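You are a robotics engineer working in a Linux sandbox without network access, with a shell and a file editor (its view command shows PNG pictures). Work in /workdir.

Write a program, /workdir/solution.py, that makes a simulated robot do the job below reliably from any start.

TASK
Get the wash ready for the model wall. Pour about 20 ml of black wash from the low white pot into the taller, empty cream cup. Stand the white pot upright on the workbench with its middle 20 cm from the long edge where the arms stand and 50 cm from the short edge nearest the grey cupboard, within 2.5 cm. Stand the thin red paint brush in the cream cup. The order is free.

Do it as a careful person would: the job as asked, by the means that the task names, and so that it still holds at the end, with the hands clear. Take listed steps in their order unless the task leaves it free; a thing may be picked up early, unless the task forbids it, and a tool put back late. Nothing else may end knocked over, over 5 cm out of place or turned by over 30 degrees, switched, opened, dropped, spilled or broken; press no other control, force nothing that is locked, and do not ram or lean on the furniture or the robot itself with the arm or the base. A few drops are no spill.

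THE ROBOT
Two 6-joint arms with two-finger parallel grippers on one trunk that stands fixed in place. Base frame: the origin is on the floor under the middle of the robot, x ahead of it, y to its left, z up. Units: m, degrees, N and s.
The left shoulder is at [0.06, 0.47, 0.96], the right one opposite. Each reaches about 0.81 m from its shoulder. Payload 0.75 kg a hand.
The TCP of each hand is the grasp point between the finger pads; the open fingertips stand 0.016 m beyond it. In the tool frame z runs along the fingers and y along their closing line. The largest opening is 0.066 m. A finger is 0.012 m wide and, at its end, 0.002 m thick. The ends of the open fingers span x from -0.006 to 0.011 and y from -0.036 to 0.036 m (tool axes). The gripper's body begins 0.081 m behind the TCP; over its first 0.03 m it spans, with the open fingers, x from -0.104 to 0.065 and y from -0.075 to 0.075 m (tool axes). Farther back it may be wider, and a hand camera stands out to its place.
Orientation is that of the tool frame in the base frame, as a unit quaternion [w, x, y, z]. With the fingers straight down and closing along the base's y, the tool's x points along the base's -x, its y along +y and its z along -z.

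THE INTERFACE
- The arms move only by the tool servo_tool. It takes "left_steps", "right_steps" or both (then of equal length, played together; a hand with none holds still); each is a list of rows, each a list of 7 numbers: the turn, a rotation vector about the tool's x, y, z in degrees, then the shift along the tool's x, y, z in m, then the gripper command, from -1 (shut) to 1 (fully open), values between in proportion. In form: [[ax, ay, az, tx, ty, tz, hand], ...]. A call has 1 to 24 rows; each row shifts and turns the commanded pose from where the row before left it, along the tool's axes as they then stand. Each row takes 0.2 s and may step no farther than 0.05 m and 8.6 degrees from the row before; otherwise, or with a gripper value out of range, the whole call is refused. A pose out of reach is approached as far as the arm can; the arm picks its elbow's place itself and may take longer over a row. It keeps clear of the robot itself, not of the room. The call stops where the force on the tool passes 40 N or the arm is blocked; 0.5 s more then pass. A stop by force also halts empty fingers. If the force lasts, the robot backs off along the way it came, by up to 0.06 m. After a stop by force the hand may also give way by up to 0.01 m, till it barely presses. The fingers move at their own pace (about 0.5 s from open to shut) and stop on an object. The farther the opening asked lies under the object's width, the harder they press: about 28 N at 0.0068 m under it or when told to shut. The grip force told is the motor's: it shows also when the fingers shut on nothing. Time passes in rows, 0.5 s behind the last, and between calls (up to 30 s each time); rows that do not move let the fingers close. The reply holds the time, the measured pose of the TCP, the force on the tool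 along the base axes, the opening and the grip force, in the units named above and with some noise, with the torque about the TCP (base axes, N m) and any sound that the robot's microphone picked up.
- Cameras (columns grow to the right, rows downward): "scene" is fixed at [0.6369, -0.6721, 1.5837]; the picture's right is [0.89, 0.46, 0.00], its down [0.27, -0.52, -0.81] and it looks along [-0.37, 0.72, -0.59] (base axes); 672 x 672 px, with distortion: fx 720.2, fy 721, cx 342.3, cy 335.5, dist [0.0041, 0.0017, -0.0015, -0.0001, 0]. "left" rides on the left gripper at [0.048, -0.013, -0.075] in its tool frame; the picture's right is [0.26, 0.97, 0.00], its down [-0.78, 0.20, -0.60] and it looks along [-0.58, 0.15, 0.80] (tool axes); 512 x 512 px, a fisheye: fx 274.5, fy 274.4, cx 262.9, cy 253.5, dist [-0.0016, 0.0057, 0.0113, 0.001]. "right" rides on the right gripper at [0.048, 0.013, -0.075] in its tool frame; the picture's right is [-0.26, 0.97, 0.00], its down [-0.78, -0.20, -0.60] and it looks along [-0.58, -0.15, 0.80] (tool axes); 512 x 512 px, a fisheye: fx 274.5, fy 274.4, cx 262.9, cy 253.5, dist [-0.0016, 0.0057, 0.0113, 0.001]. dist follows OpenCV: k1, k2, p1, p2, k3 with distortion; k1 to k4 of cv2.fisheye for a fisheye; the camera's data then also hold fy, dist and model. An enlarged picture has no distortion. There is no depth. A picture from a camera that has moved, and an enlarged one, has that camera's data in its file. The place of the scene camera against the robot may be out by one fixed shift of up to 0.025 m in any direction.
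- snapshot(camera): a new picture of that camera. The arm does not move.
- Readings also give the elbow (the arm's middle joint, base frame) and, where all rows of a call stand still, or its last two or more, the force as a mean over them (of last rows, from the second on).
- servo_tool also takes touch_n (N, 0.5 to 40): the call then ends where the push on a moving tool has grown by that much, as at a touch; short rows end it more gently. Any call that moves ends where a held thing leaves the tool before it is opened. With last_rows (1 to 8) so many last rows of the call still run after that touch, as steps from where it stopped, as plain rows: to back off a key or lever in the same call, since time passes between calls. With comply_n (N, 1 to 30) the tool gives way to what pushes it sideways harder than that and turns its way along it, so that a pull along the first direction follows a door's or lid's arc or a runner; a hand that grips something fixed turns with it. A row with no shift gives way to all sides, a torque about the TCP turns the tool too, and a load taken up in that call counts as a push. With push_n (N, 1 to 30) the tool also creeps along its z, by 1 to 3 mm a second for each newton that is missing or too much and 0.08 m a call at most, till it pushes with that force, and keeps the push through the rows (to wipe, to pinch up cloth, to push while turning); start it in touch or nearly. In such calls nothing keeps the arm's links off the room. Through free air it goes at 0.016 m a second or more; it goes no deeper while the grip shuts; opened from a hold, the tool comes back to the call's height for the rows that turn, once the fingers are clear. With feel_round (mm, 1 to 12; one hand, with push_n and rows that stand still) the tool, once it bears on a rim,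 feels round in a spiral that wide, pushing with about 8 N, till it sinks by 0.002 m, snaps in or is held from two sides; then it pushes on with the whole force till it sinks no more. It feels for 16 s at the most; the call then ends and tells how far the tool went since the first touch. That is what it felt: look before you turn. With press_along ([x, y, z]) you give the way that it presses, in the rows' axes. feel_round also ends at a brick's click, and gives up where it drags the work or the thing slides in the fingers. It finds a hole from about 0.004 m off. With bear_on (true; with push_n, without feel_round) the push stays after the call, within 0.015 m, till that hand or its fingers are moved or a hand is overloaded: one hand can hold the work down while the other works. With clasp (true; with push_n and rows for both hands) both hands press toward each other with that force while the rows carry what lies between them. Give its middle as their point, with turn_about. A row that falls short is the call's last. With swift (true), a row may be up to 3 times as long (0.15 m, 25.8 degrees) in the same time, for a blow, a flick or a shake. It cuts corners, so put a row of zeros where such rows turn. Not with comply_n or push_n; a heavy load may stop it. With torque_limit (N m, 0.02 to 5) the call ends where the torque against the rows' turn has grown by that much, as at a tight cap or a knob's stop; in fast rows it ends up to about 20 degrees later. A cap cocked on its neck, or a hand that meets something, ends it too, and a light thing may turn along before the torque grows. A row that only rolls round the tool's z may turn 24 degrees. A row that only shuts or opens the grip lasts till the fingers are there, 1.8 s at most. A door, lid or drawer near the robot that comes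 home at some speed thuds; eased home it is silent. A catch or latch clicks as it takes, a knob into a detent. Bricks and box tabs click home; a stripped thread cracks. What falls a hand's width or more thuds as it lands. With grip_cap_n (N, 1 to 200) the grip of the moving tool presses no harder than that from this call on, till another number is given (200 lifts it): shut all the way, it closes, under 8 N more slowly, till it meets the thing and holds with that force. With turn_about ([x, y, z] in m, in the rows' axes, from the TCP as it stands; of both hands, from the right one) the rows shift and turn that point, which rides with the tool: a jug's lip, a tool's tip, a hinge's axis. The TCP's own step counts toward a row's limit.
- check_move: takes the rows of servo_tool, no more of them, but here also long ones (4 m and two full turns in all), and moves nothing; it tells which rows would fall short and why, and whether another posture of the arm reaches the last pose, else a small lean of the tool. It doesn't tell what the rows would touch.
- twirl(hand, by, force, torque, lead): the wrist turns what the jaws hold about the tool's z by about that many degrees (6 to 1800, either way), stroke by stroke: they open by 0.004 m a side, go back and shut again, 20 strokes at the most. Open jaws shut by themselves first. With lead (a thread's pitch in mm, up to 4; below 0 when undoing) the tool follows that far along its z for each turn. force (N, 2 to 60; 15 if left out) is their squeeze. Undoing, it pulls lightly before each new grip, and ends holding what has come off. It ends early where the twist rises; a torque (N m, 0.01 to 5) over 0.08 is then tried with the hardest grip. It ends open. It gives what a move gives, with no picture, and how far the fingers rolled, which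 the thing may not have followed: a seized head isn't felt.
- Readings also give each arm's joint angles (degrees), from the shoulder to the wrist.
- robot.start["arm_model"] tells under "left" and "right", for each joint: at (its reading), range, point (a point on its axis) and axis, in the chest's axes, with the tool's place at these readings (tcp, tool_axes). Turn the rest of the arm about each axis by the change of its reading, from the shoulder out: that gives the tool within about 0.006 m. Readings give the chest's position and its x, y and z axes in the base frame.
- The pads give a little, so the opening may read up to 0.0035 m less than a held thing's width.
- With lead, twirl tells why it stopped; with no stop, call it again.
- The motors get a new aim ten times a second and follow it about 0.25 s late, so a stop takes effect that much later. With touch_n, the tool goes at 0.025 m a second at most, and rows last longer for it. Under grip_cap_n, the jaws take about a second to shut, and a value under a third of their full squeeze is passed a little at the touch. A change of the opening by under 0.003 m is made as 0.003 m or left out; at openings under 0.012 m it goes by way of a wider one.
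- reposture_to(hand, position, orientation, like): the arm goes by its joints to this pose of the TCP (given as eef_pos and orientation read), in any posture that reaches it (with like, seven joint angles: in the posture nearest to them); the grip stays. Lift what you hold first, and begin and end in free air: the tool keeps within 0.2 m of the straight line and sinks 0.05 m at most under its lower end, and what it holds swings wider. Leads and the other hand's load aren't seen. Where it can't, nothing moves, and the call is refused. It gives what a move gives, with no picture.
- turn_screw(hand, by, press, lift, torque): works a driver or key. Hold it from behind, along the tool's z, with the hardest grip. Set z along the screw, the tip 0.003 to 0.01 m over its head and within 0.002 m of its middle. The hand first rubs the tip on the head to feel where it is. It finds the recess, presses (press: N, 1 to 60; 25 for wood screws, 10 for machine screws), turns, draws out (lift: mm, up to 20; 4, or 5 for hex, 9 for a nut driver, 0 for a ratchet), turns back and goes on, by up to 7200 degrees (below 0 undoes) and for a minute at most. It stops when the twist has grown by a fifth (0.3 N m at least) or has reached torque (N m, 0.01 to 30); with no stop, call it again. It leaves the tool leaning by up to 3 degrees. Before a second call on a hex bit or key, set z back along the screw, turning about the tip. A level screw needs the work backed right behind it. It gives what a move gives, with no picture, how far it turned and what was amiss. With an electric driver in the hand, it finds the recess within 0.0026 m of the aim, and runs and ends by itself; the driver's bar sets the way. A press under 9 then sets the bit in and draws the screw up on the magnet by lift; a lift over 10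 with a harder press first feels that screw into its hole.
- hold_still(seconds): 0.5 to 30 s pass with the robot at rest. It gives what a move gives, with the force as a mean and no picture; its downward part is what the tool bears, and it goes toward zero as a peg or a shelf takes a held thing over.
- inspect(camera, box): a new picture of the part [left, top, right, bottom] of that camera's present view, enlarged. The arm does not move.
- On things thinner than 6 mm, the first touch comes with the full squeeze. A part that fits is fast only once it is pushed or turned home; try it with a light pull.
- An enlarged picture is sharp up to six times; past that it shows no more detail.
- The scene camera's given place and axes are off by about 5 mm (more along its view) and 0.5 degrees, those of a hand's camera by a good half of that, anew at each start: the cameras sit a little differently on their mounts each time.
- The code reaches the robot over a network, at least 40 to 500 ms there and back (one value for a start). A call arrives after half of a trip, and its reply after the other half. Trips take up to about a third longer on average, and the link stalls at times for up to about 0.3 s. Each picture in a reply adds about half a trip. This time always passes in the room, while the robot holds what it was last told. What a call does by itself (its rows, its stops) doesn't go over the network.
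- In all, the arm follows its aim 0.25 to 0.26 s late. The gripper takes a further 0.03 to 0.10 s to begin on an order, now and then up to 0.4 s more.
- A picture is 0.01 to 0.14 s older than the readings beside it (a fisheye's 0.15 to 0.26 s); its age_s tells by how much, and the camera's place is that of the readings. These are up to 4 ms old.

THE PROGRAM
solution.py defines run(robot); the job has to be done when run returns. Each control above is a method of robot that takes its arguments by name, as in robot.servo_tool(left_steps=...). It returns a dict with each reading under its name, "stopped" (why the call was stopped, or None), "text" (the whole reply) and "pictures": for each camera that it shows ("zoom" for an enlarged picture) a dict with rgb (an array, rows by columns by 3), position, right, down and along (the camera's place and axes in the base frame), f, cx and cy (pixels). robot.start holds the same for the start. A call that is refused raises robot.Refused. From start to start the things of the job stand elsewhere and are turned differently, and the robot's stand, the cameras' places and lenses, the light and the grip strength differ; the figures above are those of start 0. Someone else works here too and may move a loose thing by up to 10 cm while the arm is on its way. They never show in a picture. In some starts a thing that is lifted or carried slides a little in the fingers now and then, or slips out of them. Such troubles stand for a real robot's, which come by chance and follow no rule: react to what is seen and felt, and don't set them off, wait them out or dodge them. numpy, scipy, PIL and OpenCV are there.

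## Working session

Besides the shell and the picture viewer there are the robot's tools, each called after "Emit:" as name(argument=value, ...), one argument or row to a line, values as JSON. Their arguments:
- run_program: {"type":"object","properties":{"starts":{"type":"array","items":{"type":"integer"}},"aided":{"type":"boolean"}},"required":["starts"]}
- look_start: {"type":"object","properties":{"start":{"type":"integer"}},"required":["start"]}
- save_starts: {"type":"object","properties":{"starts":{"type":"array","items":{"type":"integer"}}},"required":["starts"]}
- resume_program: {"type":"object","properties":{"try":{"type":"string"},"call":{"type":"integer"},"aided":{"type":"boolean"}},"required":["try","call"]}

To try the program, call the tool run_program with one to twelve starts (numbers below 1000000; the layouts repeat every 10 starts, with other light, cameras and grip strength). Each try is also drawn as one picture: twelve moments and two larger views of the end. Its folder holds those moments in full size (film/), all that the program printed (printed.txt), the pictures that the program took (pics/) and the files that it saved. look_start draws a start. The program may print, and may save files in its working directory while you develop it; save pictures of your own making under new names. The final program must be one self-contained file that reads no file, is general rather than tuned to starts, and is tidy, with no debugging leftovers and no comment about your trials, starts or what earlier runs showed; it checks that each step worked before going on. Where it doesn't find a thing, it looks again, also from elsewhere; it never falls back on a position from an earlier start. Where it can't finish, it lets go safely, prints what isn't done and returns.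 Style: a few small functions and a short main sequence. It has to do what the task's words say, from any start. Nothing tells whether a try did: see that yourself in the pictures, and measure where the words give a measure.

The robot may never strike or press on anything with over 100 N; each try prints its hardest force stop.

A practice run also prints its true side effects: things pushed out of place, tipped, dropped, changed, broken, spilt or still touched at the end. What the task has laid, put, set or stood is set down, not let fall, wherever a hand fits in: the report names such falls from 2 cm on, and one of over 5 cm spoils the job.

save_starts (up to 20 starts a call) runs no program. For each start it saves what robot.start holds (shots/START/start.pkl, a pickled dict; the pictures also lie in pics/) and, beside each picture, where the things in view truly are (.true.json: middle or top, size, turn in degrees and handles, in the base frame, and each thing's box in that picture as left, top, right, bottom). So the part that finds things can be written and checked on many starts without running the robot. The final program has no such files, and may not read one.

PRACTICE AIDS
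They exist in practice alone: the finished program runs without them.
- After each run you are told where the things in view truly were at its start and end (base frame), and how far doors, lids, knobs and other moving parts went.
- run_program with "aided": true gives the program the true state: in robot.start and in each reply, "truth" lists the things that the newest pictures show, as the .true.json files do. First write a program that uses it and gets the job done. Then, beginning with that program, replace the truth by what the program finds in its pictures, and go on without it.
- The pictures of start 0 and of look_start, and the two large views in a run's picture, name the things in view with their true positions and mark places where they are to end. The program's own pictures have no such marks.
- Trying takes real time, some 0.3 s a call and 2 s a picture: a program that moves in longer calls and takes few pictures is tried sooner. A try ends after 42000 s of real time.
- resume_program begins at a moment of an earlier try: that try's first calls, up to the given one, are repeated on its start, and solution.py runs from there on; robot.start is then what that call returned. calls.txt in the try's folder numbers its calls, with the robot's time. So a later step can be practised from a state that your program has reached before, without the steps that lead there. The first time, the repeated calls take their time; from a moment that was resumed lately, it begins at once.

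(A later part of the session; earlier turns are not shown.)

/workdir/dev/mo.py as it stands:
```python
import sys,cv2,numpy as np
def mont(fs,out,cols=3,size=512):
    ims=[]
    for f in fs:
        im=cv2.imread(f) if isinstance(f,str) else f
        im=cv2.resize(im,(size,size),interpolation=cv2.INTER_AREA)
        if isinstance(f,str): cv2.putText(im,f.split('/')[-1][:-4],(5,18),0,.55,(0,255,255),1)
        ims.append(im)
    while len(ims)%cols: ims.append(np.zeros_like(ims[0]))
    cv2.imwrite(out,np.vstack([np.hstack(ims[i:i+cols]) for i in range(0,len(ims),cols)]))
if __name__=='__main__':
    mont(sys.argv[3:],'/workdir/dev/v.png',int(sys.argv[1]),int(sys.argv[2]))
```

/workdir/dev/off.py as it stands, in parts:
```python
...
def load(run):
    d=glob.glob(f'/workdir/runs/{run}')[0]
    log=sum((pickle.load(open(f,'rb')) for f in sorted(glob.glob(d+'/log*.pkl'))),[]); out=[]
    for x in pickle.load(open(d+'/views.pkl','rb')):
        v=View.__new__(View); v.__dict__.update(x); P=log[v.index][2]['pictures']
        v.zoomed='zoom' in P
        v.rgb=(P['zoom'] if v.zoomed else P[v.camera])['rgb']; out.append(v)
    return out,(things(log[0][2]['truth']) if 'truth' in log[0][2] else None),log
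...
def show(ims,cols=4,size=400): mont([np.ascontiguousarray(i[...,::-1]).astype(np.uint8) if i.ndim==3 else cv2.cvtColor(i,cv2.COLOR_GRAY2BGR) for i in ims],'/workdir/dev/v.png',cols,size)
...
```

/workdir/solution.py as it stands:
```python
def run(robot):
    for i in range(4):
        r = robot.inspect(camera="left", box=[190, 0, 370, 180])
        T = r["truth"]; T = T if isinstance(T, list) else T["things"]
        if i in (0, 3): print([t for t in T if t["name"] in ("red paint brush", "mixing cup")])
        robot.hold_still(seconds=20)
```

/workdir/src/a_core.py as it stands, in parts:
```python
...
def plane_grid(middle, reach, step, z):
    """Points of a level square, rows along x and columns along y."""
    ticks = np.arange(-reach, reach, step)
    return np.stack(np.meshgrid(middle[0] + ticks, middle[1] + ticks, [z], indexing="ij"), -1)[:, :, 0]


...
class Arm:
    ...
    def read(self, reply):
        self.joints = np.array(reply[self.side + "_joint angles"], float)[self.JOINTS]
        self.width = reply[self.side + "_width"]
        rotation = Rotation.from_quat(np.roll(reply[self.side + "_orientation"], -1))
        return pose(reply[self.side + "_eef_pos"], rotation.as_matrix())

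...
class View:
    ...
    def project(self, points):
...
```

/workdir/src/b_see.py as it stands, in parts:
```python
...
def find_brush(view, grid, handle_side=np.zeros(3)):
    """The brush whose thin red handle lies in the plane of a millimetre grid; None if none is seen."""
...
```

```bash
cd /workdir && cat src/c_job.py
```

```text
# ---------------------------------------------------------------- looking and planning

WANTED_ML, OPEN = 20.0, 0.066
SEEN, SEEN_HELD = 0.7, 0.78  # shares of a vessel's outline that have to fit, standing and in the fingers
# Where the hands look over the bench from: x, y, z, heading and pitch.
SURVEY = {"right": [(0.42, -0.22, 1.08, 0, 0), (0.42, -0.22, 1.06, 90, 0), (0.52, -0.14, 1.06, 20, 30),
                    (0.44, -0.08, 1.08, 45, 20), (0.36, -0.16, 1.07, -90, 0)],
          "left": [(0.38, 0.79, 1.14, 25, 15), (0.40, 0.70, 1.15, 0, 0), (0.40, 0.60, 1.15, 0, 0),
                   (0.42, 0.48, 1.14, 0, 0), (0.42, 0.35, 1.12, 0, 0), (0.42, 0.22, 1.10, 0, 0),
                   (0.42, 0.08, 1.08, -30, 15), (0.56, 0.10, 1.06, -35, 35), (0.57, 0.26, 1.08, -10, 25),
                   (0.56, 0.38, 1.11, 0, 20), (0.50, 0.30, 1.08, -90, 0), (0.45, 0.19, 1.06, -110, 0),
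                   (0.46, 0.20, 1.06, 90, 0), (0.50, 0.34, 1.10, 90, 0)]}


def hand_shape():
    """Points that fill the open fingers, the gripper's body and the wrist, in tool axes."""
    points = np.mgrid[-0.104:0.07:0.012, -0.072:0.08:0.012, -0.225:0.02:0.012].reshape(3, -1).T
    x, y, depth = np.abs(points - [0.002, 0.0, 0.016]).T
    fingers = (x < 0.011 + 0.25 * depth) & (y < 0.04 + 0.4 * depth)
    return points[np.select([depth < 0.09, depth < 0.13], [fingers, depth > 0], np.hypot(x, y) < 0.05)]


HAND = hand_shape()


class Job:
    """The robot and what it knows about the bench."""

    def __init__(self, robot):
        self.robot, self.left, self.right = robot, Arm(robot, "left"), Arm(robot, "right")
        self.eyes = Eyes(robot, self.left, self.right)
        self.places, self.spot, self.clutter = {}, None, None
        self.filled = None  # millilitres in the pot when it was first tipped
        self.pot_plan = None
        self.pot_hold = None  # the tool's pose in the pot's frame, while the pot is held
        self.brush_pick = None  # the tool's pose when it picked the brush up


def park(arm):
    arm.rise(1.02)
    arm.swing(pose([0.28, 0.85 * arm.shoulder[1], 1.14], pointing(-65 * np.sign(arm.shoulder[1]), 50)))


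def tour(job, arm):
    """Views of the bench from all of an arm's survey places."""
    for *place, heading, pitch in SURVEY[arm.side]:
        arm.swing(pose(place, pointing(heading, pitch)))
        yield job.eyes.look(arm.side)
    park(arm)


def survey(job):
    """Learn the reading errors, and find the pot, the cup, the pot's spot and what else stands about."""
    views = [job.eyes.learn(job.eyes.look("scene"))]
    views += [job.eyes.learn(view) for arm in (job.right, job.left) for view in tour(job, arm)]
    job.spot, job.clutter = find_spot(views), find_clutter(views)
    for vessel in (POT, CUP):
        job.places[vessel] = vessel.find(views, (0.55, 0.12), 0.32)[0][:3, 3]
        job.clutter = job.clutter[np.linalg.norm((job.clutter - job.places[vessel])[:, :2], axis=1) > vessel.rim + 0.014]


def look_at(job, arm, point, distance, swerve=0.0):
    """A view of a point from obliquely above, past the fingertips."""
    heading = heading_of(point - arm.shoulder) + swerve
    goals = [pose(point, pointing(heading, pitch)) @ pose([-0.035, 0, 0.075 - distance]) for pitch in (33, 45, 60)]
    arm.swing(min(goals, key=lambda goal: arm.strain([goal])))
    return job.eyes.look(arm.side)


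def inspect(job, vessel, arm):
    """Find a vessel afresh from close above, and tell the millilitres in it."""
    for distance, swerve in ((0.18, 0), (0.26, 0), (0.18, 0), (0.3, -40), (0.18, -25), (0.3, 40), (0.18, 25)):
        expected = job.places[vessel]
        view = look_at(job, arm, expected + vessel.height * UP, distance, swerve)
        frame, share = vessel.find([view], expected, distance - 0.08)
        if share > SEEN:
            job.places[vessel] = frame[:3, 3]
            if np.linalg.norm(frame[:3, 3] - expected) < 0.02:
                close = job.eyes.zoom(view, placed(frame, vessel.shape))
                return vessel.content(close, vessel.fit([close], frame, (0.005, 0.005, 0.005, 0, 0, 0))[0])
    raise Trouble(f"the {vessel.name} is not seen standing upright")


def choose(arm, options, obstacles, shape=HAND):
    """Merit and key of the option (key, cost, poses) that is in easy reach and keeps clearest of the obstacles."""
    tree = cKDTree(obstacles)

    def merit(cost, goals):
        room = tree.query(np.vstack([placed(goal, shape) for goal in goals]), distance_upper_bound=0.03)[0]
        return min(room.min(), 0.03) - 0.002 * np.sqrt(np.sum(room < 0.006)) - cost

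    best = -np.inf, None
    for value, key, goals in sorted(((merit(cost, goals), key, goals) for key, cost, goals in options), reverse=True):
        if value > best[0]:
            best = max(best, (value - 0.001 * arm.strain(goals), key), key=lambda option: option[0])
    return best


# ---------------------------------------------------------------- handling the pot

PotPlan = namedtuple("PotPlan", "pitch take set_down pour")  # the grip's pitch, and the hand's three headings
CARRY = 0.115 * UP
POT_SQUEEZE = 17.0  # newtons; enough to keep the pot from swinging, without pressing hard on its tapered wall
OVERTILT = 4.4  # degrees; the wash has to stand over the lip before it runs


def pot_grip(pitch):
    """The tool's pose in the pot's frame, across the pot just under its rim."""
    return pose([0.002, 0.0, POT.height - 0.010], pointing(0, pitch))


def standing(place, heading, back=0.0, up=0.0):
    return pose(place - back * toward(heading) + up * UP, leaning(heading, 0))


def carrying(job, frame):
    """The tool's pose, pitched as planned, that holds the pot's underside at a frame however it sits in the fingers."""
    grip = pot_grip(job.pot_plan.pitch)
    foot = placed(grip @ np.linalg.inv(job.pot_hold), POT.ring(0.0))
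    return frame @ shifted(grip, -np.r_[foot[:, :2].mean(0), foot[:, 2].min()])


def pouring(cup, heading, tilt):
    """The tilted pot's frame with its lip over the cup's middle and its foot just above the cup's rim."""
    axes = leaning(heading, tilt)
    foot, lip = axes @ [POT.foot, 0, 0], axes @ [POT.rim, 0, POT.height]
    return pose(cup + 0.002 * toward(heading) - lip * [1, 1, 0] + (CUP.height + 0.006 - foot[2]) * UP, axes)


def plan_pot(job, tilts):
    """One grip, and headings for it, that keep the hand clear of the clutter all the way."""
    arm, pot, cup = job.left, job.places[POT], job.places[CUP]

    def best(pitch, place, swerves, frames, obstacles, load):
        middle = heading_of(place - arm.shoulder) + np.mean(swerves)
        headings = middle - np.mean(swerves) + np.arange(swerves[0], swerves[1] + 1, 10)
        options = [(heading, 1.5e-4 * abs(heading - middle), [frame @ pot_grip(pitch) for frame in frames(heading)])
                   for heading in headings]
        return choose(arm, options, obstacles, np.vstack([HAND, placed(np.linalg.inv(pot_grip(pitch)), load)]))

    def visit(pitch, place):
        def frames(heading):
            return [standing(place, heading, *offset) for offset in ((0.04, 0.115), (0.033, 0.04), (0.033, 0), (-0.005, 0))]
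        return best(pitch, place, (-80, 80), frames, np.vstack([job.clutter, cup + CUP.shape]), POT.shape[:0])

    def tip(pitch):
        def frames(heading):
            return [standing(cup + CARRY, heading, 0.04)] + [pouring(cup, heading, tilt) for tilt in tilts]
        return best(pitch, cup, (-120, -20), frames, job.clutter, POT.shape)

    plans = {pitch: np.array([visit(pitch, pot), visit(pitch, job.spot), tip(pitch)], float) for pitch in range(10, 60, 10)}
    pitch = max(plans, key=lambda pitch: plans[pitch][:, 0].min() + plans[pitch][:, 0].mean() - 3e-4 * abs(pitch - 30))
    if not np.isfinite(plans[pitch]).all():
        raise Trouble("the pot, its spot or the cup is out of reach")
    return PotPlan(pitch, *plans[pitch][:, 1])


def track_pot(job):
    """See how the pot now sits in the fingers; False if that is unclear or it has slid or swung too far."""
    arm = job.left
    if not 0.05 < arm.width < 0.064:
        job.places[POT], job.pot_hold = np.r_[arm.tool[:2, 3], BENCH_Z], None
        raise Trouble("the pot is not in the fingers")
    frame, share = POT.find_held(job.eyes.look(arm.side), arm.tool @ np.linalg.inv(job.pot_hold))
    if share < SEEN_HELD:
        return False
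    axes = Rotation.align_vectors([frame[:3, 2], arm.tool[:3, 1]], [UP, [0, 1, 0]], [1e4, 1])[0].as_matrix()
    job.pot_hold = np.linalg.inv(pose(frame[:3, 3], axes)) @ arm.tool
    swing = np.degrees(np.linalg.norm(gap(pot_grip(job.pot_plan.pitch), job.pot_hold)[3:]))
    return POT.height / 2 < job.pot_hold[2, 3] < POT.height + 0.002 and swing < 10


def check_pot_held(job):
    if not (track_pot(job) or track_pot(job)):
        raise Trouble("the pot is not seen sitting well in the fingers")


def take_pot(job):
    """Come down beside the pot, slide the open fingers round it, and lift it."""
    arm, grip, heading = job.left, pot_grip(job.pot_plan.pitch), job.pot_plan.take
    arm.swing(standing(job.places[POT] + CARRY, heading, 0.045) @ grip)
    for back, up in ((0.033, 0.07), (0.033, 0.035), (0.033, 0.0), (0.02, 0.0)):
        arm.move(standing(job.places[POT], heading, back, up) @ grip, speed=0.3, exact=True)
        frame, share = POT.find([job.eyes.look(arm.side)], job.places[POT], 0.0)
        if share < SEEN or np.linalg.norm(frame[:3, 3] - job.places[POT]) > 0.012:
            raise Trouble("the pot is not where it was")
        job.places[POT] = frame[:3, 3]
    arm.move(standing(job.places[POT], heading) @ grip, speed=0.1)
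    arm.set_jaws(0.0, POT_SQUEEZE)
    job.pot_hold = np.linalg.inv(standing(job.places[POT], heading)) @ arm.tool
    for lift, back in ((0.02 * UP, 0.0), (CARRY, 0.045)):
        track_pot(job)
        arm.move(carrying(job, standing(job.places[POT] + lift, heading, back)), speed=0.3)


def cup_stays(job):
    """Whether the scene camera or the free hand still sees the cup at its place."""
    for camera in ("scene", "right"):
        view, frame = job.eyes.look(camera), pose(job.places[CUP])
        if view.sees(job.places[CUP]):
            close = job.eyes.zoom(view, placed(frame, CUP.shape))
            if CUP.fit([close], frame, (0.005, 0.005, 0.005, 0, 0, 0), (0.01, 0.005, 0.003, 0.003))[1] > 0.6:
                return True
    return False


def pour(job, first, last):
    """Line the pot up just short of the tilt at which it starts to pour, then tip it and back in one go."""
    arm, cup, heading, ready = job.left, job.places[CUP], job.pot_plan.pour, first - 5
    check_pot_held(job)
    arm.move(carrying(job, standing(cup + CARRY, heading, 0.04)), speed=0.4)
    check_pot_held(job)
    arm.move(*(pouring(cup + 0.006 * UP, heading, tilt) @ job.pot_hold for tilt in np.linspace(10, ready - 3, 3)),
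             speed=0.3, exact=True)
    if not cup_stays(job):
        raise Trouble("the cup is not where it was")
    check_pot_held(job)
    arm.move(pouring(cup, heading, ready) @ job.pot_hold, speed=0.3, exact=True)
    tilts = np.r_[np.linspace(ready, last, 11)[1:], [last] * 7, np.linspace(last, ready, 4)[1:]]
    arm.move(*(pouring(cup, heading, tilt) @ job.pot_hold for tilt in tilts), speed=3.0)
    job.robot.hold_still(seconds=2.0)


def set_pot_down(job):
    arm, heading = job.left, job.pot_plan.set_down
    arm.rise(1.005)
    now = arm.tool @ np.linalg.inv(job.pot_hold)
    arm.move(carrying(job, standing(np.r_[now[:2, 3], BENCH_Z] + CARRY, heading_of(now[:3, 0]))), speed=0.4)
    for lift, speed in ((CARRY, 0.4), (0.045 * UP, 0.3), (0.016 * UP, 0.2)):
        track_pot(job)
        arm.move(carrying(job, standing(job.spot + lift, heading)), speed=speed, exact=True)
    if not arm.touch_down(0.016):
        raise Trouble("the pot did not meet the bench")
    arm.set_jaws(OPEN)
    job.places[POT], job.pot_hold = job.spot, None
    arm.move(shifted(arm.tool, 0.012 * UP - 0.02 * toward(heading)), speed=0.15)
    arm.rise(1.0)


def pour_wash(job):
    """Pour, with the pot ending on its spot, and measure both vessels; top the cup up if it is clearly short."""
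    for pours_left in (2, 1, 0):
        in_cup, in_pot = inspect(job, CUP, job.left), inspect(job, POT, job.left)
        filled = job.filled or in_pot
        kept = filled - WANTED_ML
        if kept < 0 or in_pot < kept + 3.0 or not pours_left:
            break
        first, last = POT.tilt_for(in_pot), POT.tilt_for(kept) + OVERTILT
        job.pot_plan = plan_pot(job, (10, first, last + 4))
        take_pot(job)
        job.filled = filled
        pour(job, first, last)
        set_pot_down(job)
    print(f"By their levels, the pot has given {filled - in_pot:.0f} ml and the cup holds {in_cup:.0f} ml.")
    if abs(in_pot - kept) > 4.0 or abs(in_cup - WANTED_ML) > 6.0:
        raise Trouble("that is not the amount asked for")


def stand_pot(job):
    for _ in range(3):
        inspect(job, POT, job.left)
        if np.linalg.norm(job.places[POT] - job.spot) < 0.012:
            return
        job.pot_plan = plan_pot(job, ())
        take_pot(job)
        set_pot_down(job)
    raise Trouble("the pot is off its spot")


# ---------------------------------------------------------------- handling the brush

BRUSH_GRIP = pose([-0.011, 0.0, 0.112], leaning(0, 90))  # the tool's pose in the brush's frame: tip, and z to the handle


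def seek_brush(job):
    grid = plane_grid((0.6, 0.0), 0.5, 0.001, BRUSH_Z)
    views = chain([job.eyes.look("scene")], tour(job, job.right), tour(job, job.left))
    brush = next(filter(None, (find_brush(view, grid) for view in views)), None)
    if brush is None:
        raise Trouble("the red brush is not seen")
    return brush


def over_brush(brush, up, twist):
    """The tool's pose above the lying brush, turned by `twist` from a plumb grip square to the handle."""
    axes = turn(twist) @ pointing(heading_of(brush.along))
    return pose(brush.tip + BRUSH_GRIP[2, 3] * brush.along + BRUSH_GRIP[0, 3] * axes[:, 2] + up * UP, axes)


def plan_pick(job, brush):
    """The arm for the brush, and the least twist that brings it within easy reach."""
    def cost(arm, twist):
        goals = [over_brush(brush, 0.14, twist - 0.07 * UP), over_brush(brush, -0.01, twist + 0.07 * UP)]
        return arm.strain(goals) + np.degrees(np.linalg.norm(twist))

    options = [(arm, np.radians(lean * toward(heading_of(brush.tip - arm.shoulder) - 90) + skew * UP))
               for arm, lean, skew in product((job.right, job.left), (0, 12, 24), (0, -13, 13))]
    return min(options, key=lambda option: cost(*option))


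def take_brush(job, arm, brush, twist):
    """Pinch the handle from above, with the fingertips on the bench, and lift it."""
    arm.swing(over_brush(brush, 0.14, twist))
    arm.set_jaws(0.044)
    for up in (0.08, 0.04, 0.02):
        arm.move(over_brush(brush, up, twist), speed=0.4, exact=True)
        seen = find_brush(job.eyes.look(arm.side), plane_grid(arm.tool[:2, 3], 0.13, 0.001, BRUSH_Z))
        if seen is None or np.linalg.norm(seen.tip - brush.tip) > 0.01 + up / 4:
            raise Trouble("the brush is not where it was")
        brush = seen
    arm.set_jaws(0.024)
    arm.move(over_brush(brush, 0.015, twist), speed=0.2, exact=True)
    if not arm.touch_down(0.017):
        raise Trouble("the fingers did not meet the bench")
    job.brush_pick = arm.tool
    arm.set_jaws(0.0)
    arm.move(over_brush(brush, 0.02, twist), speed=0.2)
    check_brush_held(arm)
    arm.rise(1.08)
    check_brush_held(arm)


def holds_brush(arm):
    return 0.002 < arm.width < 0.012


def check_brush_held(arm):
    if not holds_brush(arm):
        raise Trouble("the brush is not in the fingers")


def track_brush(job, arm, watcher):
    """The cup's place as the holding arm reckons it, and the tool's pose in the brush's frame, seen from the side."""
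    check_brush_held(arm)
    tool, across = arm.tool, arm.tool[:3, 1]
    between_fingers = placed(tool, plane_grid((0, 0), 0.13, 0.001, 0.0)[..., [0, 2, 1]])
    for distance, swerve in ((0.27, 0), (0.33, 0), (0.33, 20), (0.33, -20)):
        view = look_at(job, watcher, job.places[CUP] + 0.08 * UP, distance, swerve)
        brush, (cup, share) = find_brush(view, between_fingers, -tool[:3, 0]), CUP.find([view], job.places[CUP], 0.11)
        if brush is not None and share > SEEN:
            job.places[CUP] = cup[:3, 3]
            farther = BRUSH_HANDLE / brush.handle - 1  # the handle's known length tells its distance
            offset = farther * across * (across @ (brush.tip - view.position))
            tip = brush.tip + farther * (brush.tip + BRUSH_HEAD * brush.along - view.position)
            frame = pose(tip - offset, np.c_[np.cross(across, brush.along), across, brush.along])
            return job.places[CUP] - offset, np.linalg.inv(frame) @ tool
    raise Trouble("the held brush and the cup are not seen together")


def dipping(cup, hold, heading, forward, side):
    """Tool poses that bring the bristles over the cup, dip them, lean the brush toward the rim, and draw back."""
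    upright, leant = (Rotation.from_euler("ZYX", [heading, forward, lean], degrees=True).as_matrix() for lean in (0, side))
    frames = [pose(cup + up * UP - 0.03 * upright[:, 2] * [1, 1, 0], upright) for up in (0.125, 0.08, 0.03)]
    release = pose(cup + 0.008 * UP - 0.03 * leant[:, 2] * [1, 1, 0], leant) @ hold
    clear = release @ pose([0, 0, -0.055])
    return [frame @ hold for frame in frames] + [release, clear, shifted(clear, 0.1 * UP)]


def plan_dip(job, arm, cup, hold, *start):
    """Heading and leans with which the brush can be dipped into the cup, from the pose `start` if one is given."""
    reach = heading_of(cup - arm.shoulder)
    options = [(way, 2e-4 * abs(way[0] - reach) + 5e-4 * abs(way[1] - 6), [*start, *dipping(cup, hold, *way)])
               for way in product(reach + np.arange(-40, 41, 5), range(-20, 25, 4), (-30, 30))]
    bench = plane_grid(cup, 0.3, 0.008, BENCH_Z).reshape(-1, 3)
    way = choose(arm, options, np.vstack([bench, job.clutter, cup + CUP.shape, job.places[POT] + POT.shape]))[1]
    if way is None:
        raise Trouble(f"the {arm.side} arm can't bring the brush to the cup")
    return way


def dip_brush(job):
    """One hand stands the brush in the cup, bristles down, while the other watches."""
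    brush = seek_brush(job)
    arm, twist = plan_pick(job, brush)
    watcher = job.left if arm is job.right else job.right
    take_brush(job, arm, brush, twist)
    inspect(job, CUP, watcher)
    cup, hold = job.places[CUP], BRUSH_GRIP
    look_at(job, watcher, cup + 0.08 * UP, 0.27)
    arm.swing(dipping(cup, hold, *plan_dip(job, arm, cup, hold))[0])
    cup, hold = track_brush(job, arm, watcher)
    way = plan_dip(job, arm, cup, hold, arm.tool)
    arm.move(*dipping(cup, hold, *way)[:2], speed=0.3, exact=True)
    dipped, release, clear, above = dipping(*track_brush(job, arm, watcher), *way)[2:]
    arm.move(dipped, speed=0.3, exact=True)
    arm.move(release, speed=0.25)
    arm.set_jaws(0.014)
    arm.set_jaws(0.05)
    arm.move(clear, above, speed=0.3)
    park(arm)


def brush_in_cup(job):
    views = [look_at(job, job.left, job.places[CUP] + 0.08 * UP, 0.27, swerve) for swerve in (-25, 25)]
    park(job.left)
    return brush_stands(views, CUP.find(views, job.places[CUP], 0.11)[0][:3, 3])


def stand_brush(job):
    if not brush_in_cup(job):
        dip_brush(job)
        if not brush_in_cup(job):
            raise Trouble("the brush is not seen standing in the cup")


# ---------------------------------------------------------------- main sequence

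def let_go(job):
    """Put down whatever is held and bring both hands clear."""
    if job.pot_hold is not None:
        set_pot_down(job)
    for arm in (job.left, job.right):
        if holds_brush(arm):
            arm.rise(1.1)
            arm.swing(shifted(job.brush_pick, 0.16 * UP))
            arm.move(shifted(job.brush_pick, 0.016 * UP), speed=0.4, exact=True)
            arm.touch_down(0.016)
            arm.set_jaws(0.024)
        park(arm)
        arm.set_jaws(OPEN)


def attempt(job, step, tries=4):
    """Run a step until it has worked; False if it never did."""
    for again in range(tries):
        try:
            if again:
                let_go(job)
            step(job)
            return True
        except (Trouble, job.robot.Refused) as trouble:
            print(f"{step.__name__}: {trouble}")
    return False


def run(robot):
    job = Job(robot)
    steps = {"pouring 20 ml of wash into the cup": pour_wash, "standing the pot on its spot": stand_pot,
             "standing the brush in the cup": stand_brush}
    ready = attempt(job, survey, 2)
    for words, step in steps.items():
        if not (ready and attempt(job, step)):
            print(f"Not done: {words}.")
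        ready = attempt(job, let_go) and ready
```

```bash
cd /workdir && cat dev/off.py dev/trace.py dev/build.sh dev/ed.py; cat runs/028_start85/printed.txt; tail -40 runs/028_start85/notes.txt; ls runs/028_start85/pics | tail -40
```

```text
import pickle,glob,os,sys,numpy as np,cv2
np.set_printoptions(suppress=True,precision=4,linewidth=200)
for _f in sorted(glob.glob('/workdir/src/*.py')): exec(compile(open(_f).read(),_f,'exec'))
sys.path.insert(0,'/workdir/dev')
from mo import mont
def things(T):
    return {t['name']:t for t in (T if isinstance(T,list) else T['things'])}
def load(run):
    d=glob.glob(f'/workdir/runs/{run}')[0]
    log=sum((pickle.load(open(f,'rb')) for f in sorted(glob.glob(d+'/log*.pkl'))),[]); out=[]
    for x in pickle.load(open(d+'/views.pkl','rb')):
        v=View.__new__(View); v.__dict__.update(x); P=log[v.index][2]['pictures']
        v.zoomed='zoom' in P
        v.rgb=(P['zoom'] if v.zoomed else P[v.camera])['rgb']; out.append(v)
    return out,(things(log[0][2]['truth']) if 'truth' in log[0][2] else None),log
class Fake:
    class Refused(Exception): pass
    def __init__(s,log): s.log=log; s.i=0; s.start=log[0][2]
    def __getattr__(s,n):
        def c(**k):
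            s.i+=1; assert s.log[s.i][0]==n,(s.i,n,s.log[s.i][0]); return s.log[s.i][2]
        return c
def show(ims,cols=4,size=400): mont([np.ascontiguousarray(i[...,::-1]).astype(np.uint8) if i.ndim==3 else cv2.cvtColor(i,cv2.COLOR_GRAY2BGR) for i in ims],'/workdir/dev/v.png',cols,size)
def over(v,ves,frame,extra=None,size=400,pad=.7):
    px=v.project(placed(frame,ves.shape)); m=(px.max(0)+px.min(0))/2; h=np.ptp(px,axis=0).max()*pad; k=size/2/h
    im=cv2.warpAffine(v.rgb,np.array([[k,0,(h-m[0])*k],[0,k,(h-m[1])*k]]),(size,size),flags=cv2.INTER_CUBIC)
    f=lambda p:((p-m+h)*k)
    for p in np.vstack([cv2.convexHull(f(px).astype(np.float32))[:,0],f(px[-72:])]): cv2.circle(im,tuple((p*4).astype(int).tolist()),4,(255,0,0),-1,16,2)
    if extra is not None:
        for p in f(v.project(extra)): cv2.circle(im,tuple((p*4).astype(int).tolist()),4,(0,255,0),-1,16,2)
    return im


# ---- development harness (not part of the solution)
import pickle, time as _time, traceback
_OUT = open("notes.txt", "w")
def note(*a):
    with np.printoptions(suppress=True, precision=4, linewidth=200):
        print(*a, file=_OUT, flush=True)
class _Rec:
    def __init__(s, robot):
        s.r, s.start, s.Refused, s.log, s.clock = robot, robot.start, robot.Refused, [("start", {}, robot.start)], 0
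    def __getattr__(s, name):
        def call(**kw):
            r = getattr(s.r, name)(**kw); s.log.append((name, kw, r))
            s.clock = r.get("clock", s.clock)
            if r.get("stopped"): note("STOP", len(s.log) - 1, r["stopped"])
            extra = [k for k in r if k not in s.start and "allow a turn" not in k and "mean force" not in k and "stopped in" not in k and name == "servo_tool"]
            if extra: note("EXTRA", len(s.log) - 1, {k: r[k] for k in extra})
            return r
        return call
_follow = Arm.follow
def _f(self, path, **o):
    ok = _follow(self, path, **o)
    m = gap(self.true_chain(path[-1])[0], self.tool)
    note(" mv", len(self.robot.log) - 1, self.side, self.robot.clock, self.tool[:3, 3].round(3), "err", (m[:3] * 1000).round(1), np.degrees(m[3:]).round(1), "q", self.joints.round(0), "dq", (self.joints - path[-1]).round(1), "w", self.width)
    return ok
Arm.follow = _f
_VIEWS = []
_view = Eyes.view
def _v(self, data, camera):
    v = _view(self, data, camera); v.index = len(self.robot.log) - 1
    v.tool = self.arms[camera].tool if camera in self.arms else None
    _VIEWS.append(v)
    return v
Eyes.view = _v
_run = run
def run(robot):
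    rec = _Rec(robot)
    try:
        _run(rec)
    except Exception:
        note(traceback.format_exc()); raise
    finally:
        [pickle.dump(rec.log[i:i + 50], open("log%02d.pkl" % (i // 50), "wb")) for i in range(0, len(rec.log), 50)]
        pickle.dump([{k: x for k, x in v.__dict__.items() if k not in ("rgb", "rates")} for v in _VIEWS], open("views.pkl", "wb"))
def _wrap(name, show):
    f = globals()[name]
    def g(*a, **k):
        t = _time.process_time(); note(">", name)
        try: r = f(*a, **k)
        except Trouble as e: note("TROUBLE", name, e); raise
        note("<", name, "%.1fs" % (_time.process_time() - t), show(r, *a)); return r
    g.__name__ = name; globals()[name] = g
def _pot(job):
    f = job.left.tool @ np.linalg.inv(job.pot_hold)
    return job.pot_hold[:3, 3] * 1000, Rotation.from_matrix(job.pot_hold[:3, :3] @ pointing(0).T).as_rotvec(degrees=True).round(1), "tilt", round(np.degrees(np.arccos(f[2, 2])), 1)
_SUM = []
_wrap("find_spot", lambda r, *a: r); _wrap("find_clutter", lambda r, *a: (np.save("clutter.npy", r), len(r)))
_wrap("survey", lambda r, job: (list(job.places.values()), job.eyes.errors))
_wrap("inspect", lambda r, job, v, a: (v.name, r, job.places[v], print(v.name[-3:], round(r, 1), end="; ")))
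_wrap("plan_pot", lambda r, job, t: (np.array(r), np.array(t))); _wrap("choose", lambda r, *a: r)
_wrap("track_pot", lambda r, job: (*_pot(job), r)); _wrap("cup_stays", lambda r, *a: r)
_wrap("find_brush", lambda r, *a: r); _wrap("track_brush", lambda r, *a: (r[0], gap(BRUSH_GRIP, r[1]))); _wrap("brush_stands", lambda r, *a: r)
_fit = Vessel.fit
def _ft(self, views, *a, **k):
    r = _fit(self, views, *a, **k)
    if r[1] > .6: note("   fit", self.name, views[0].index, r[0][:3, 3], round(r[1], 2))
    return r
Vessel.fit = _ft

_JOB = []
_ji = Job.__init__
Job.__init__ = lambda s, r: (_ji(s, r), _JOB.append(s))[0]
_mv = Arm.move
def _m(self, *g, **k):
    if k.get("speed") == 3.0 and _JOB:
        job = _JOB[0]; f = self.tool @ np.linalg.inv(job.pot_hold)
        z = job.eyes.zoom(job.eyes.look("left"), placed(f, POT.shape)); z.pot = f
        note("READY", z.index, _pot(job))
    return _mv(self, *g, **k)
Arm.move = _m
#!/bin/sh
cd /workdir; if [ "$1" = final ]; then cat src/*.py > solution.py; else cat src/*.py $1 dev/trace.py > solution.py; fi; python3 -m pyflakes solution.py 2>/dev/null; wc -l solution.py
import re
class Ed:
    def __init__(s,p): s.p='/workdir/src/'+p; s.s=open(s.p).read()
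    def rep(s,a,b):
        assert s.s.count(a)==1,(s.s.count(a),a); s.s=s.s.replace(a,b)
    def func(s,name,new):
        m=re.search(r'^def %s\(.*?(?=^\n\n|\Z)'%name,s.s,re.S|re.M); s.s=s.s[:m.start()]+new.lstrip('\n')+s.s[m.end():]
    def meth(s,name,new):
        ms=list(re.finditer(r'^    def %s\(.*?(?=^\n    (?:def |@)|^\n\n|\Z)'%name,s.s,re.S|re.M)); assert len(ms)==1,name
        m=ms[0]; s.s=s.s[:m.start()]+new.lstrip('\n')+s.s[m.end()+(not new):]
    def save(s): open(s.p,'w').write(s.s)
cup 0.0; pot 36.0; cup 17.1; pot 17.8; By their levels, the pot has given 18 ml and the cup holds 17 ml.
pot 17.8; stand_brush: the brush is not where it was
stand_brush: the brush is not where it was
stand_brush: the brush is not where it was
stand_brush: the brush is not where it was
Not done: standing the brush in the cup.
 mv 158 right 341.9 [ 0.316 -0.183  1.022] err [ 0.7 -1.2  1.5] [ 0.8 -0.7 -0.1] q [ 48.   4.  92.   0.  82. -45.] dq [-0.2 -0.8  0.8 -0.  -1.1 -0.1] w 0.044
 mv 159 right 346.3 [ 0.278 -0.405  1.138] err [-2.3 -5.4 -2.3] [0.6 0.8 0. ] q [-26. -36. 120.  51.  94. -87.] dq [-2.2  0.4  0.3  0.4  1.8 -1.2] w 0.044
 mv 161 left 352.1 [0.335 0.175 1.121] err [ 2.5  0.8 -0.2] [0.3 0.1 0.1] q [ 38.  -8.  93.  20.  70. -44.] dq [-0.3  0.4 -0.5 -0.1  0.4 -0. ] w 0.0659
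 mv 163 left 356.2 [0.281 0.133 1.118] err [-0.4 -0.5 -3.6] [ 0.2  0.4 -0.3] q [ 67.  -8.  94. -23.  69.  41.] dq [-0.1  0.1  0.4  0.5 -0.3 -0.3] w 0.0659
 mv 165 left 362.2 [0.278 0.399 1.141] err [-2.4  0.   1.5] [ 0.4 -0.3  0.1] q [-23. -37. 120.  48.  92. -86.] dq [-0.1 -0.6 -0.1 -0.3  0.2  0.1] w 0.0659
   fit cream cup 162 [0.3509 0.0985 0.8598] 0.68
   fit cream cup 162 [0.3509 0.0985 0.8597] 0.69
> brush_stands
< brush_stands 0.1s False
> find_brush
< find_brush 0.3s Brush(tip=array([ 0.3187, -0.2946,  0.867 ]), along=array([-0.0398,  0.9992, -0.    ]), handle=np.float64(0.11975987990077121))
 mv 167 right 368.6 [ 0.311 -0.181  1.022] err [-3.6  1.6  3.9] [ 0.1 -0.2  0.4] q [ 49.   4.  91.   0.  84. -45.] dq [ 0.6 -0.4 -0.2 -0.1  0.5  0.2] w 0.0659
 mv 169 right 372.2 [ 0.309 -0.18   0.958] err [-5.   2.5 -0. ] [-0.1  0.1  0.3] q [ 49.   7. 100.   0.  72. -44.] dq [ 0.8 -0.2  0.3  0.   0.   0.5] w 0.044
 mv 170 right 373.1 [ 0.311 -0.18   0.957] err [-3.3  2.4 -1.4] [-0.   0.   0.2] q [ 49.   7. 100.   0.  72. -44.] dq [ 0.6  0.   0.3  0.  -0.3  0.4] w 0.044
 mv 171 right 374.1 [ 0.315 -0.181  0.959] err [1.3 2.  0.6] [ 0.3 -0.6  0.1] q [ 49.   7. 100.   0.  72. -45.] dq [ 0.2  0.  -0.1 -0.3 -0.5  0.2] w 0.044
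 mv 172 right 375.1 [ 0.315 -0.183  0.957] err [ 1.3 -0.  -0.9] [ 0.2 -0.3  0. ] q [ 48.   7. 100.   0.  72. -45.] dq [-0.1  0.   0.2 -0.1 -0.5 -0.1] w 0.044
> find_brush
< find_brush 0.0s Brush(tip=array([ 0.3122, -0.0618,  0.867 ]), along=array([-0.0089, -1.    , -0.    ]), handle=np.float64(0.12202886120712368))
 mv 174 left 376.9 [0.28 0.4  1.14] err [-0.1  0.3  0.3] [-0.1 -0.   0.1] q [-23. -36. 120.  48.  92. -86.] dq [-0.2 -0.   0.   0.1  0.1 -0.1] w 0.0659
 mv 176 right 380.3 [ 0.317 -0.185  1.022] err [ 1.6 -2.2  1.9] [ 0.2 -0.2 -0. ] q [ 48.   4.  91.   0.  83. -45.] dq [-0.4 -0.3  0.1 -0.  -0.  -0.4] w 0.044
 mv 177 right 384.9 [ 0.277 -0.404  1.139] err [-2.9 -4.2 -1. ] [0.3 0.8 0.1] q [-25. -37. 120.  50.  94. -86.] dq [-1.7  0.2  0.   0.1  1.7 -0.7] w 0.044
 mv 179 left 390.6 [0.334 0.175 1.119] err [ 1.1  1.5 -2.6] [0.5 0.2 0. ] q [ 38.  -8.  94.  20.  69. -44.] dq [-0.2  0.2  0.1 -0.2  0.2 -0.1] w 0.0659
 mv 181 left 394.6 [0.281 0.131 1.119] err [ 0.  -2.8 -2.8] [ 0.2  0.5 -0.1] q [ 67.  -8.  93. -23.  69.  41.] dq [-0.   0.6 -0.3  0.5  0.  -0.1] w 0.0659
 mv 183 left 400.7 [0.28  0.4   1.142] err [-0.1  0.7  2.2] [ 0.3 -0.   0.3] q [-23. -36. 119.  48.  92. -85.] dq [-0.  -0.1 -0.5 -0.3  0.1  0.5] w 0.0659
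   fit cream cup 180 [0.3509 0.0984 0.86  ] 0.64
   fit cream cup 180 [0.351  0.0984 0.8599] 0.64
> brush_stands
< brush_stands 0.1s False
> find_brush
< find_brush 0.2s Brush(tip=array([ 0.3187, -0.2946,  0.867 ]), along=array([-0.0405,  0.9992, -0.    ]), handle=np.float64(0.11975781894856954))
 mv 185 right 406.9 [ 0.311 -0.182  1.018] err [-2.7  0.5  0.1] [0.1 0.  0.3] q [ 49.   4.  92.   0.  83. -45.] dq [ 0.3 -0.3  0.4  0.1 -0.2  0. ] w 0.0659
 mv 187 right 410.3 [ 0.309 -0.182  0.956] err [-5.1  0.3 -2. ] [-0.6 -0.   0.4] q [ 49.   7. 101.  -0.  72. -44.] dq [ 0.8 -0.2  0.7 -0.4 -0.1  0.5] w 0.044
 mv 188 right 411.2 [ 0.313 -0.181  0.956] err [-1.7  1.6 -1.5] [-0.1 -0.1  0.1] q [ 49.   7. 100.   0.  72. -45.] dq [ 0.4  0.1  0.2 -0.1 -0.3  0.3] w 0.044
 mv 189 right 412.1 [ 0.314 -0.181  0.957] err [-0.1  1.9 -1. ] [ 0.2 -0.2  0.1] q [ 49.   7. 100.   0.  72. -45.] dq [ 0.2  0.1  0.1  0.  -0.5  0.1] w 0.044
 mv 190 right 413.1 [ 0.316 -0.18   0.962] err [2.3 2.6 3.8] [ 0.6 -0.5  0.1] q [ 48.   7.  99.   0.  72. -45.] dq [-0.  -0.1 -0.6  0.  -0.1 -0.1] w 0.044
> find_brush
< find_brush 0.0s Brush(tip=array([ 0.3112, -0.0615,  0.867 ]), along=array([-0.0023, -1.    ,  0.    ]), handle=np.float64(0.12264632672362534))
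 mv 192 left 414.8 [0.28  0.4   1.141] err [-0.4  0.5  1.4] [ 0.1 -0.6 -0.1] q [-23. -36. 120.  48.  92. -86.] dq [-0.3 -0.2 -0.1  0.1  0.1 -0.5] w 0.0659
 mv 194 right 417.8 [ 0.317 -0.182  1.02 ] err [ 0.5 -1.4  0.5] [ 0.1 -0.1 -0. ] q [ 48.   5.  91.   0.  83. -45.] dq [-0.2 -0.2  0.2 -0.  -0.1 -0.2] w 0.044
 mv 195 right 422.3 [ 0.279 -0.406  1.141] err [-1.  -6.8  1.5] [ 0.5  0.2 -0.1] q [-26. -36. 120.  51.  94. -87.] dq [-2.6  0.5 -0.4  0.6  2.  -1.3] w 0.044
129_zoom.json
129_zoom.png
137_left.json
137_left.png
138_zoom.json
138_zoom.png
146_left.json
146_left.png
148_left.json
148_left.png
150_scene.json
150_scene.png
159_right.json
159_right.png
164_right.json
164_right.png
173_left.json
173_left.png
175_left.json
175_left.png
178_scene.json
178_scene.png
184_right.json
184_right.png
192_left.json
192_left.png
194_left.json
194_left.png
196_scene.json
196_scene.png
203_right.json
203_right.png
211_left.json
211_left.png
213_left.json
213_left.png
215_scene.json
215_scene.png
222_right.json
222_right.png
```

```bash
cd /workdir && cat runs/028_start87/printed.txt; tail -30 runs/028_start87/calls.txt | cut -c1-200; ls runs | tail -30; cat dev/t41.py
```

```text
cup 0.0; pot 37.9; cup 20.5; pot 19.3; By their levels, the pot has given 19 ml and the cup holds 21 ml.
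pot 19.4; stand_brush: the brush is not where it was
cup 17.7; 177 343.8 s snapshot
178 351.0 s servo_tool
179 353.2 s servo_tool
180 354.1 s servo_tool
181 354.6 s snapshot
182 358.3 s servo_tool
183 359.1 s servo_tool
184 359.9 s servo_tool
185 360.8 s servo_tool
186 361.6 s servo_tool
187 362.1 s snapshot
188 364.2 s servo_tool
189 365.0 s servo_tool
190 365.9 s servo_tool
191 366.9 s servo_tool
192 371.7 s servo_tool
193 373.4 s servo_tool
194 375.0 s servo_tool
195 379.4 s servo_tool
196 384.9 s servo_tool
197 387.4 s servo_tool
198 389.2 s servo_tool
199 389.7 s snapshot
200 393.1 s servo_tool
201 393.6 s snapshot
202 398.5 s servo_tool
203 399.7 s servo_tool
204 401.1 s servo_tool
205 402.0 s servo_tool
206 403.4 s servo_tool
025_start78
025_start79
026_start40
026_start47
026_start49
026_start54
026_start55
026_start59
026_start77
026_start78
026_start79
027_start40
027_start47
027_start49
027_start54
027_start59
027_start77
027_start78
027_start79
028_start80
028_start81
028_start82
028_start83
028_start84
028_start85
028_start86
028_start87
028_start88
028_start89
029_start87
exec(open('/workdir/dev/off.py').read())
import re
ims=[]
for run in sys.argv[1:]:
    V,T,log=load(run); N=open(f'/workdir/runs/{run}/notes.txt').read()
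    M=re.findall(r'fit cream cup (\d+) \[(.*?)\][^\n]*\n> brush_stands',N)
    if not M: print("skip",run); continue
    c=np.array(M[-1][1].split(),float); views=[next(v for v in V if v.index==int(M[-1][0])+d) for d in (0,2)]
    ways = np.array([leaning(*a)[:, 2] for a in product(range(0, 360, 2), range(20, 52, 2))])
    lines = (c + CUP.height * UP + (CUP.rim - 0.007) * unit(ways * [1, 1, 0]))[:, None] + np.linspace(0.0, 0.08, 40)[:, None] * ways[:, None]
    w=ways[np.min([is_red(v, lines).mean(1) for v in views], 0).argmax()]; t=-unit(w*[1,1,0])
    d=2*int(np.argmax([(v.position-c)@t for v in views]))
    for i,cc in (M[0],M[-1]):
        cc=np.array(cc.split(),float); v=next(v for v in V if v.index==int(i)+d); p=cc+.03*t+.01*UP
        m=v.project(p); h=np.linalg.norm(v.project(p+v.pose[:3,0]*.05)-m); k=300/2/h
        im=cv2.warpAffine(v.rgb,np.array([[k,0,(h-m[0])*k],[0,k,(h-m[1])*k]]),(300,300),flags=cv2.INTER_CUBIC); im=(255*(im/255)**.7).astype(np.uint8); cv2.putText(im,run[-2:]+' %d'%v.index,(5,20),0,.6,(255,255,0),2); ims.append(im)
show(ims,8,220)
```

```bash
cd /workdir && cat > dev/t43.py <<'E'
exec(open('/workdir/dev/off.py').read())
V,T,log=load('028_start85')
ims=[]
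for v in [v for v in V if v.camera=='scene' and not v.zoomed][-5:-2]:
    p=np.array([0.315,-0.15,0.867]); m=v.project(p); h=90; k=500/2/h
    ims.append(cv2.warpAffine(v.rgb,np.array([[k,0,(h-m[0])*k],[0,k,(h-m[1])*k]]),(500,500),flags=cv2.INTER_CUBIC))
    print(v.index, find_brush(v, plane_grid((0.6, 0.0), 0.5, 0.001, BRUSH_Z)))
show(ims,3,500)
E
OMP_NUM_THREADS=1 python3 dev/t43.py
```

```text
76 Brush(tip=array([ 0.3064, -0.1411,  0.867 ]), along=array([ 0.0442, -0.999 , -0.    ]), handle=np.float64(0.11914450250710507))
124 Brush(tip=array([ 0.3061, -0.1411,  0.867 ]), along=array([ 0.0458, -0.9989, -0.    ]), handle=np.float64(0.11905551306560563))
149 Brush(tip=array([ 0.3188, -0.2946,  0.867 ]), along=array([-0.0407,  0.9992, -0.    ]), handle=np.float64(0.11976559488304536))
```

View /workdir/dev/v.png

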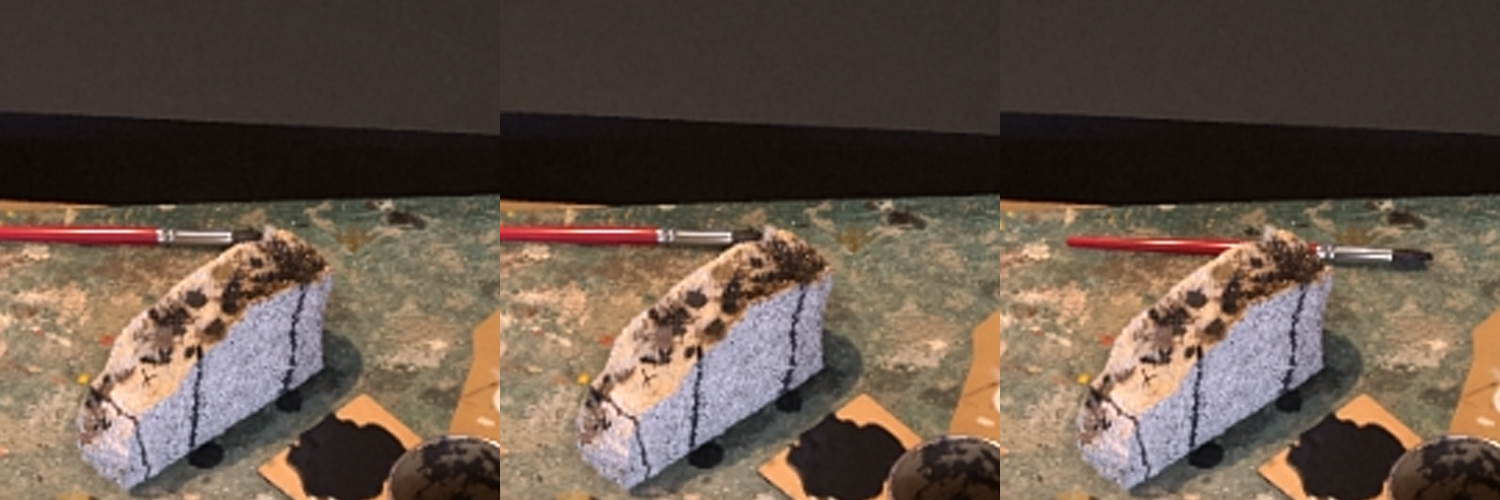

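```bash
cd /workdir && cat > dev/t44.py <<'E'
exec(open('/workdir/dev/off.py').read())
import re
grid = plane_grid((0.6, 0.0), 0.5, 0.001, BRUSH_Z)
for run in sys.argv[1:]:
    V,T,log=load(run)
    ref=find_brush(V[0],grid); out=[]
    for v in V[1:20]:
        b=find_brush(v,grid)
        out.append('  -' if b is None else '%3d'%(1000*np.linalg.norm(b.tip-ref.tip)))
    print(run,ref.tip[:2].round(2),' '.join(out),flush=True)
E
(OMP_NUM_THREADS=1 python3 dev/t44.py 028_start8{0,1,2,3,4} & OMP_NUM_THREADS=1 python3 dev/t44.py 028_start8{5,6,7,8,9}; wait)
```

```text
028_start80 [ 0.35 -0.04]   1   0   -   -   3   -   -   -   -   -   -   3   -   -   -   2   3   -   -
028_start85 [ 0.31 -0.14]   0   0   -   -   1   -   -   -   -   -   -   -   -   -   -   0   1   -   -
028_start86 [ 0.35 -0.09]   3   2   -   -   4   -   -   -   -   -   -   4   -   -   -   3   4   -   -
028_start81 [ 0.36 -0.04]   2   3   -   -   0   -   -   -   -   -   -   0   -   -   -   2   0   -   -
028_start87 [ 0.31 -0.09]   1   0   -   -   2   -   -   -   -   -   -   2   -   -   -   1   0   -   -
028_start82 [ 0.36 -0.04]   0   0   -   -   2   -   -   -   -   -   -   2   -   -   -   2   2   -   -
028_start88 [ 0.35 -0.09]   1   1   -   -   1   -   -   -   -   -   -   1   -   -   -   -   1   -   -
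028_start83 [ 0.31 -0.09]   1   2   -   -   0   -   -   -   -   -   -   0   -   -   -   0   0   -   -
028_start89 [ 0.36 -0.14]   2   3   -   -   2   -   -   -   -   -   -   3   -   -   -   2   2   -   -
028_start84 [ 0.31 -0.09]   0   0   -   -   1   -   -   -   -   -   -   2   -   -   -   -   0   -   -
```

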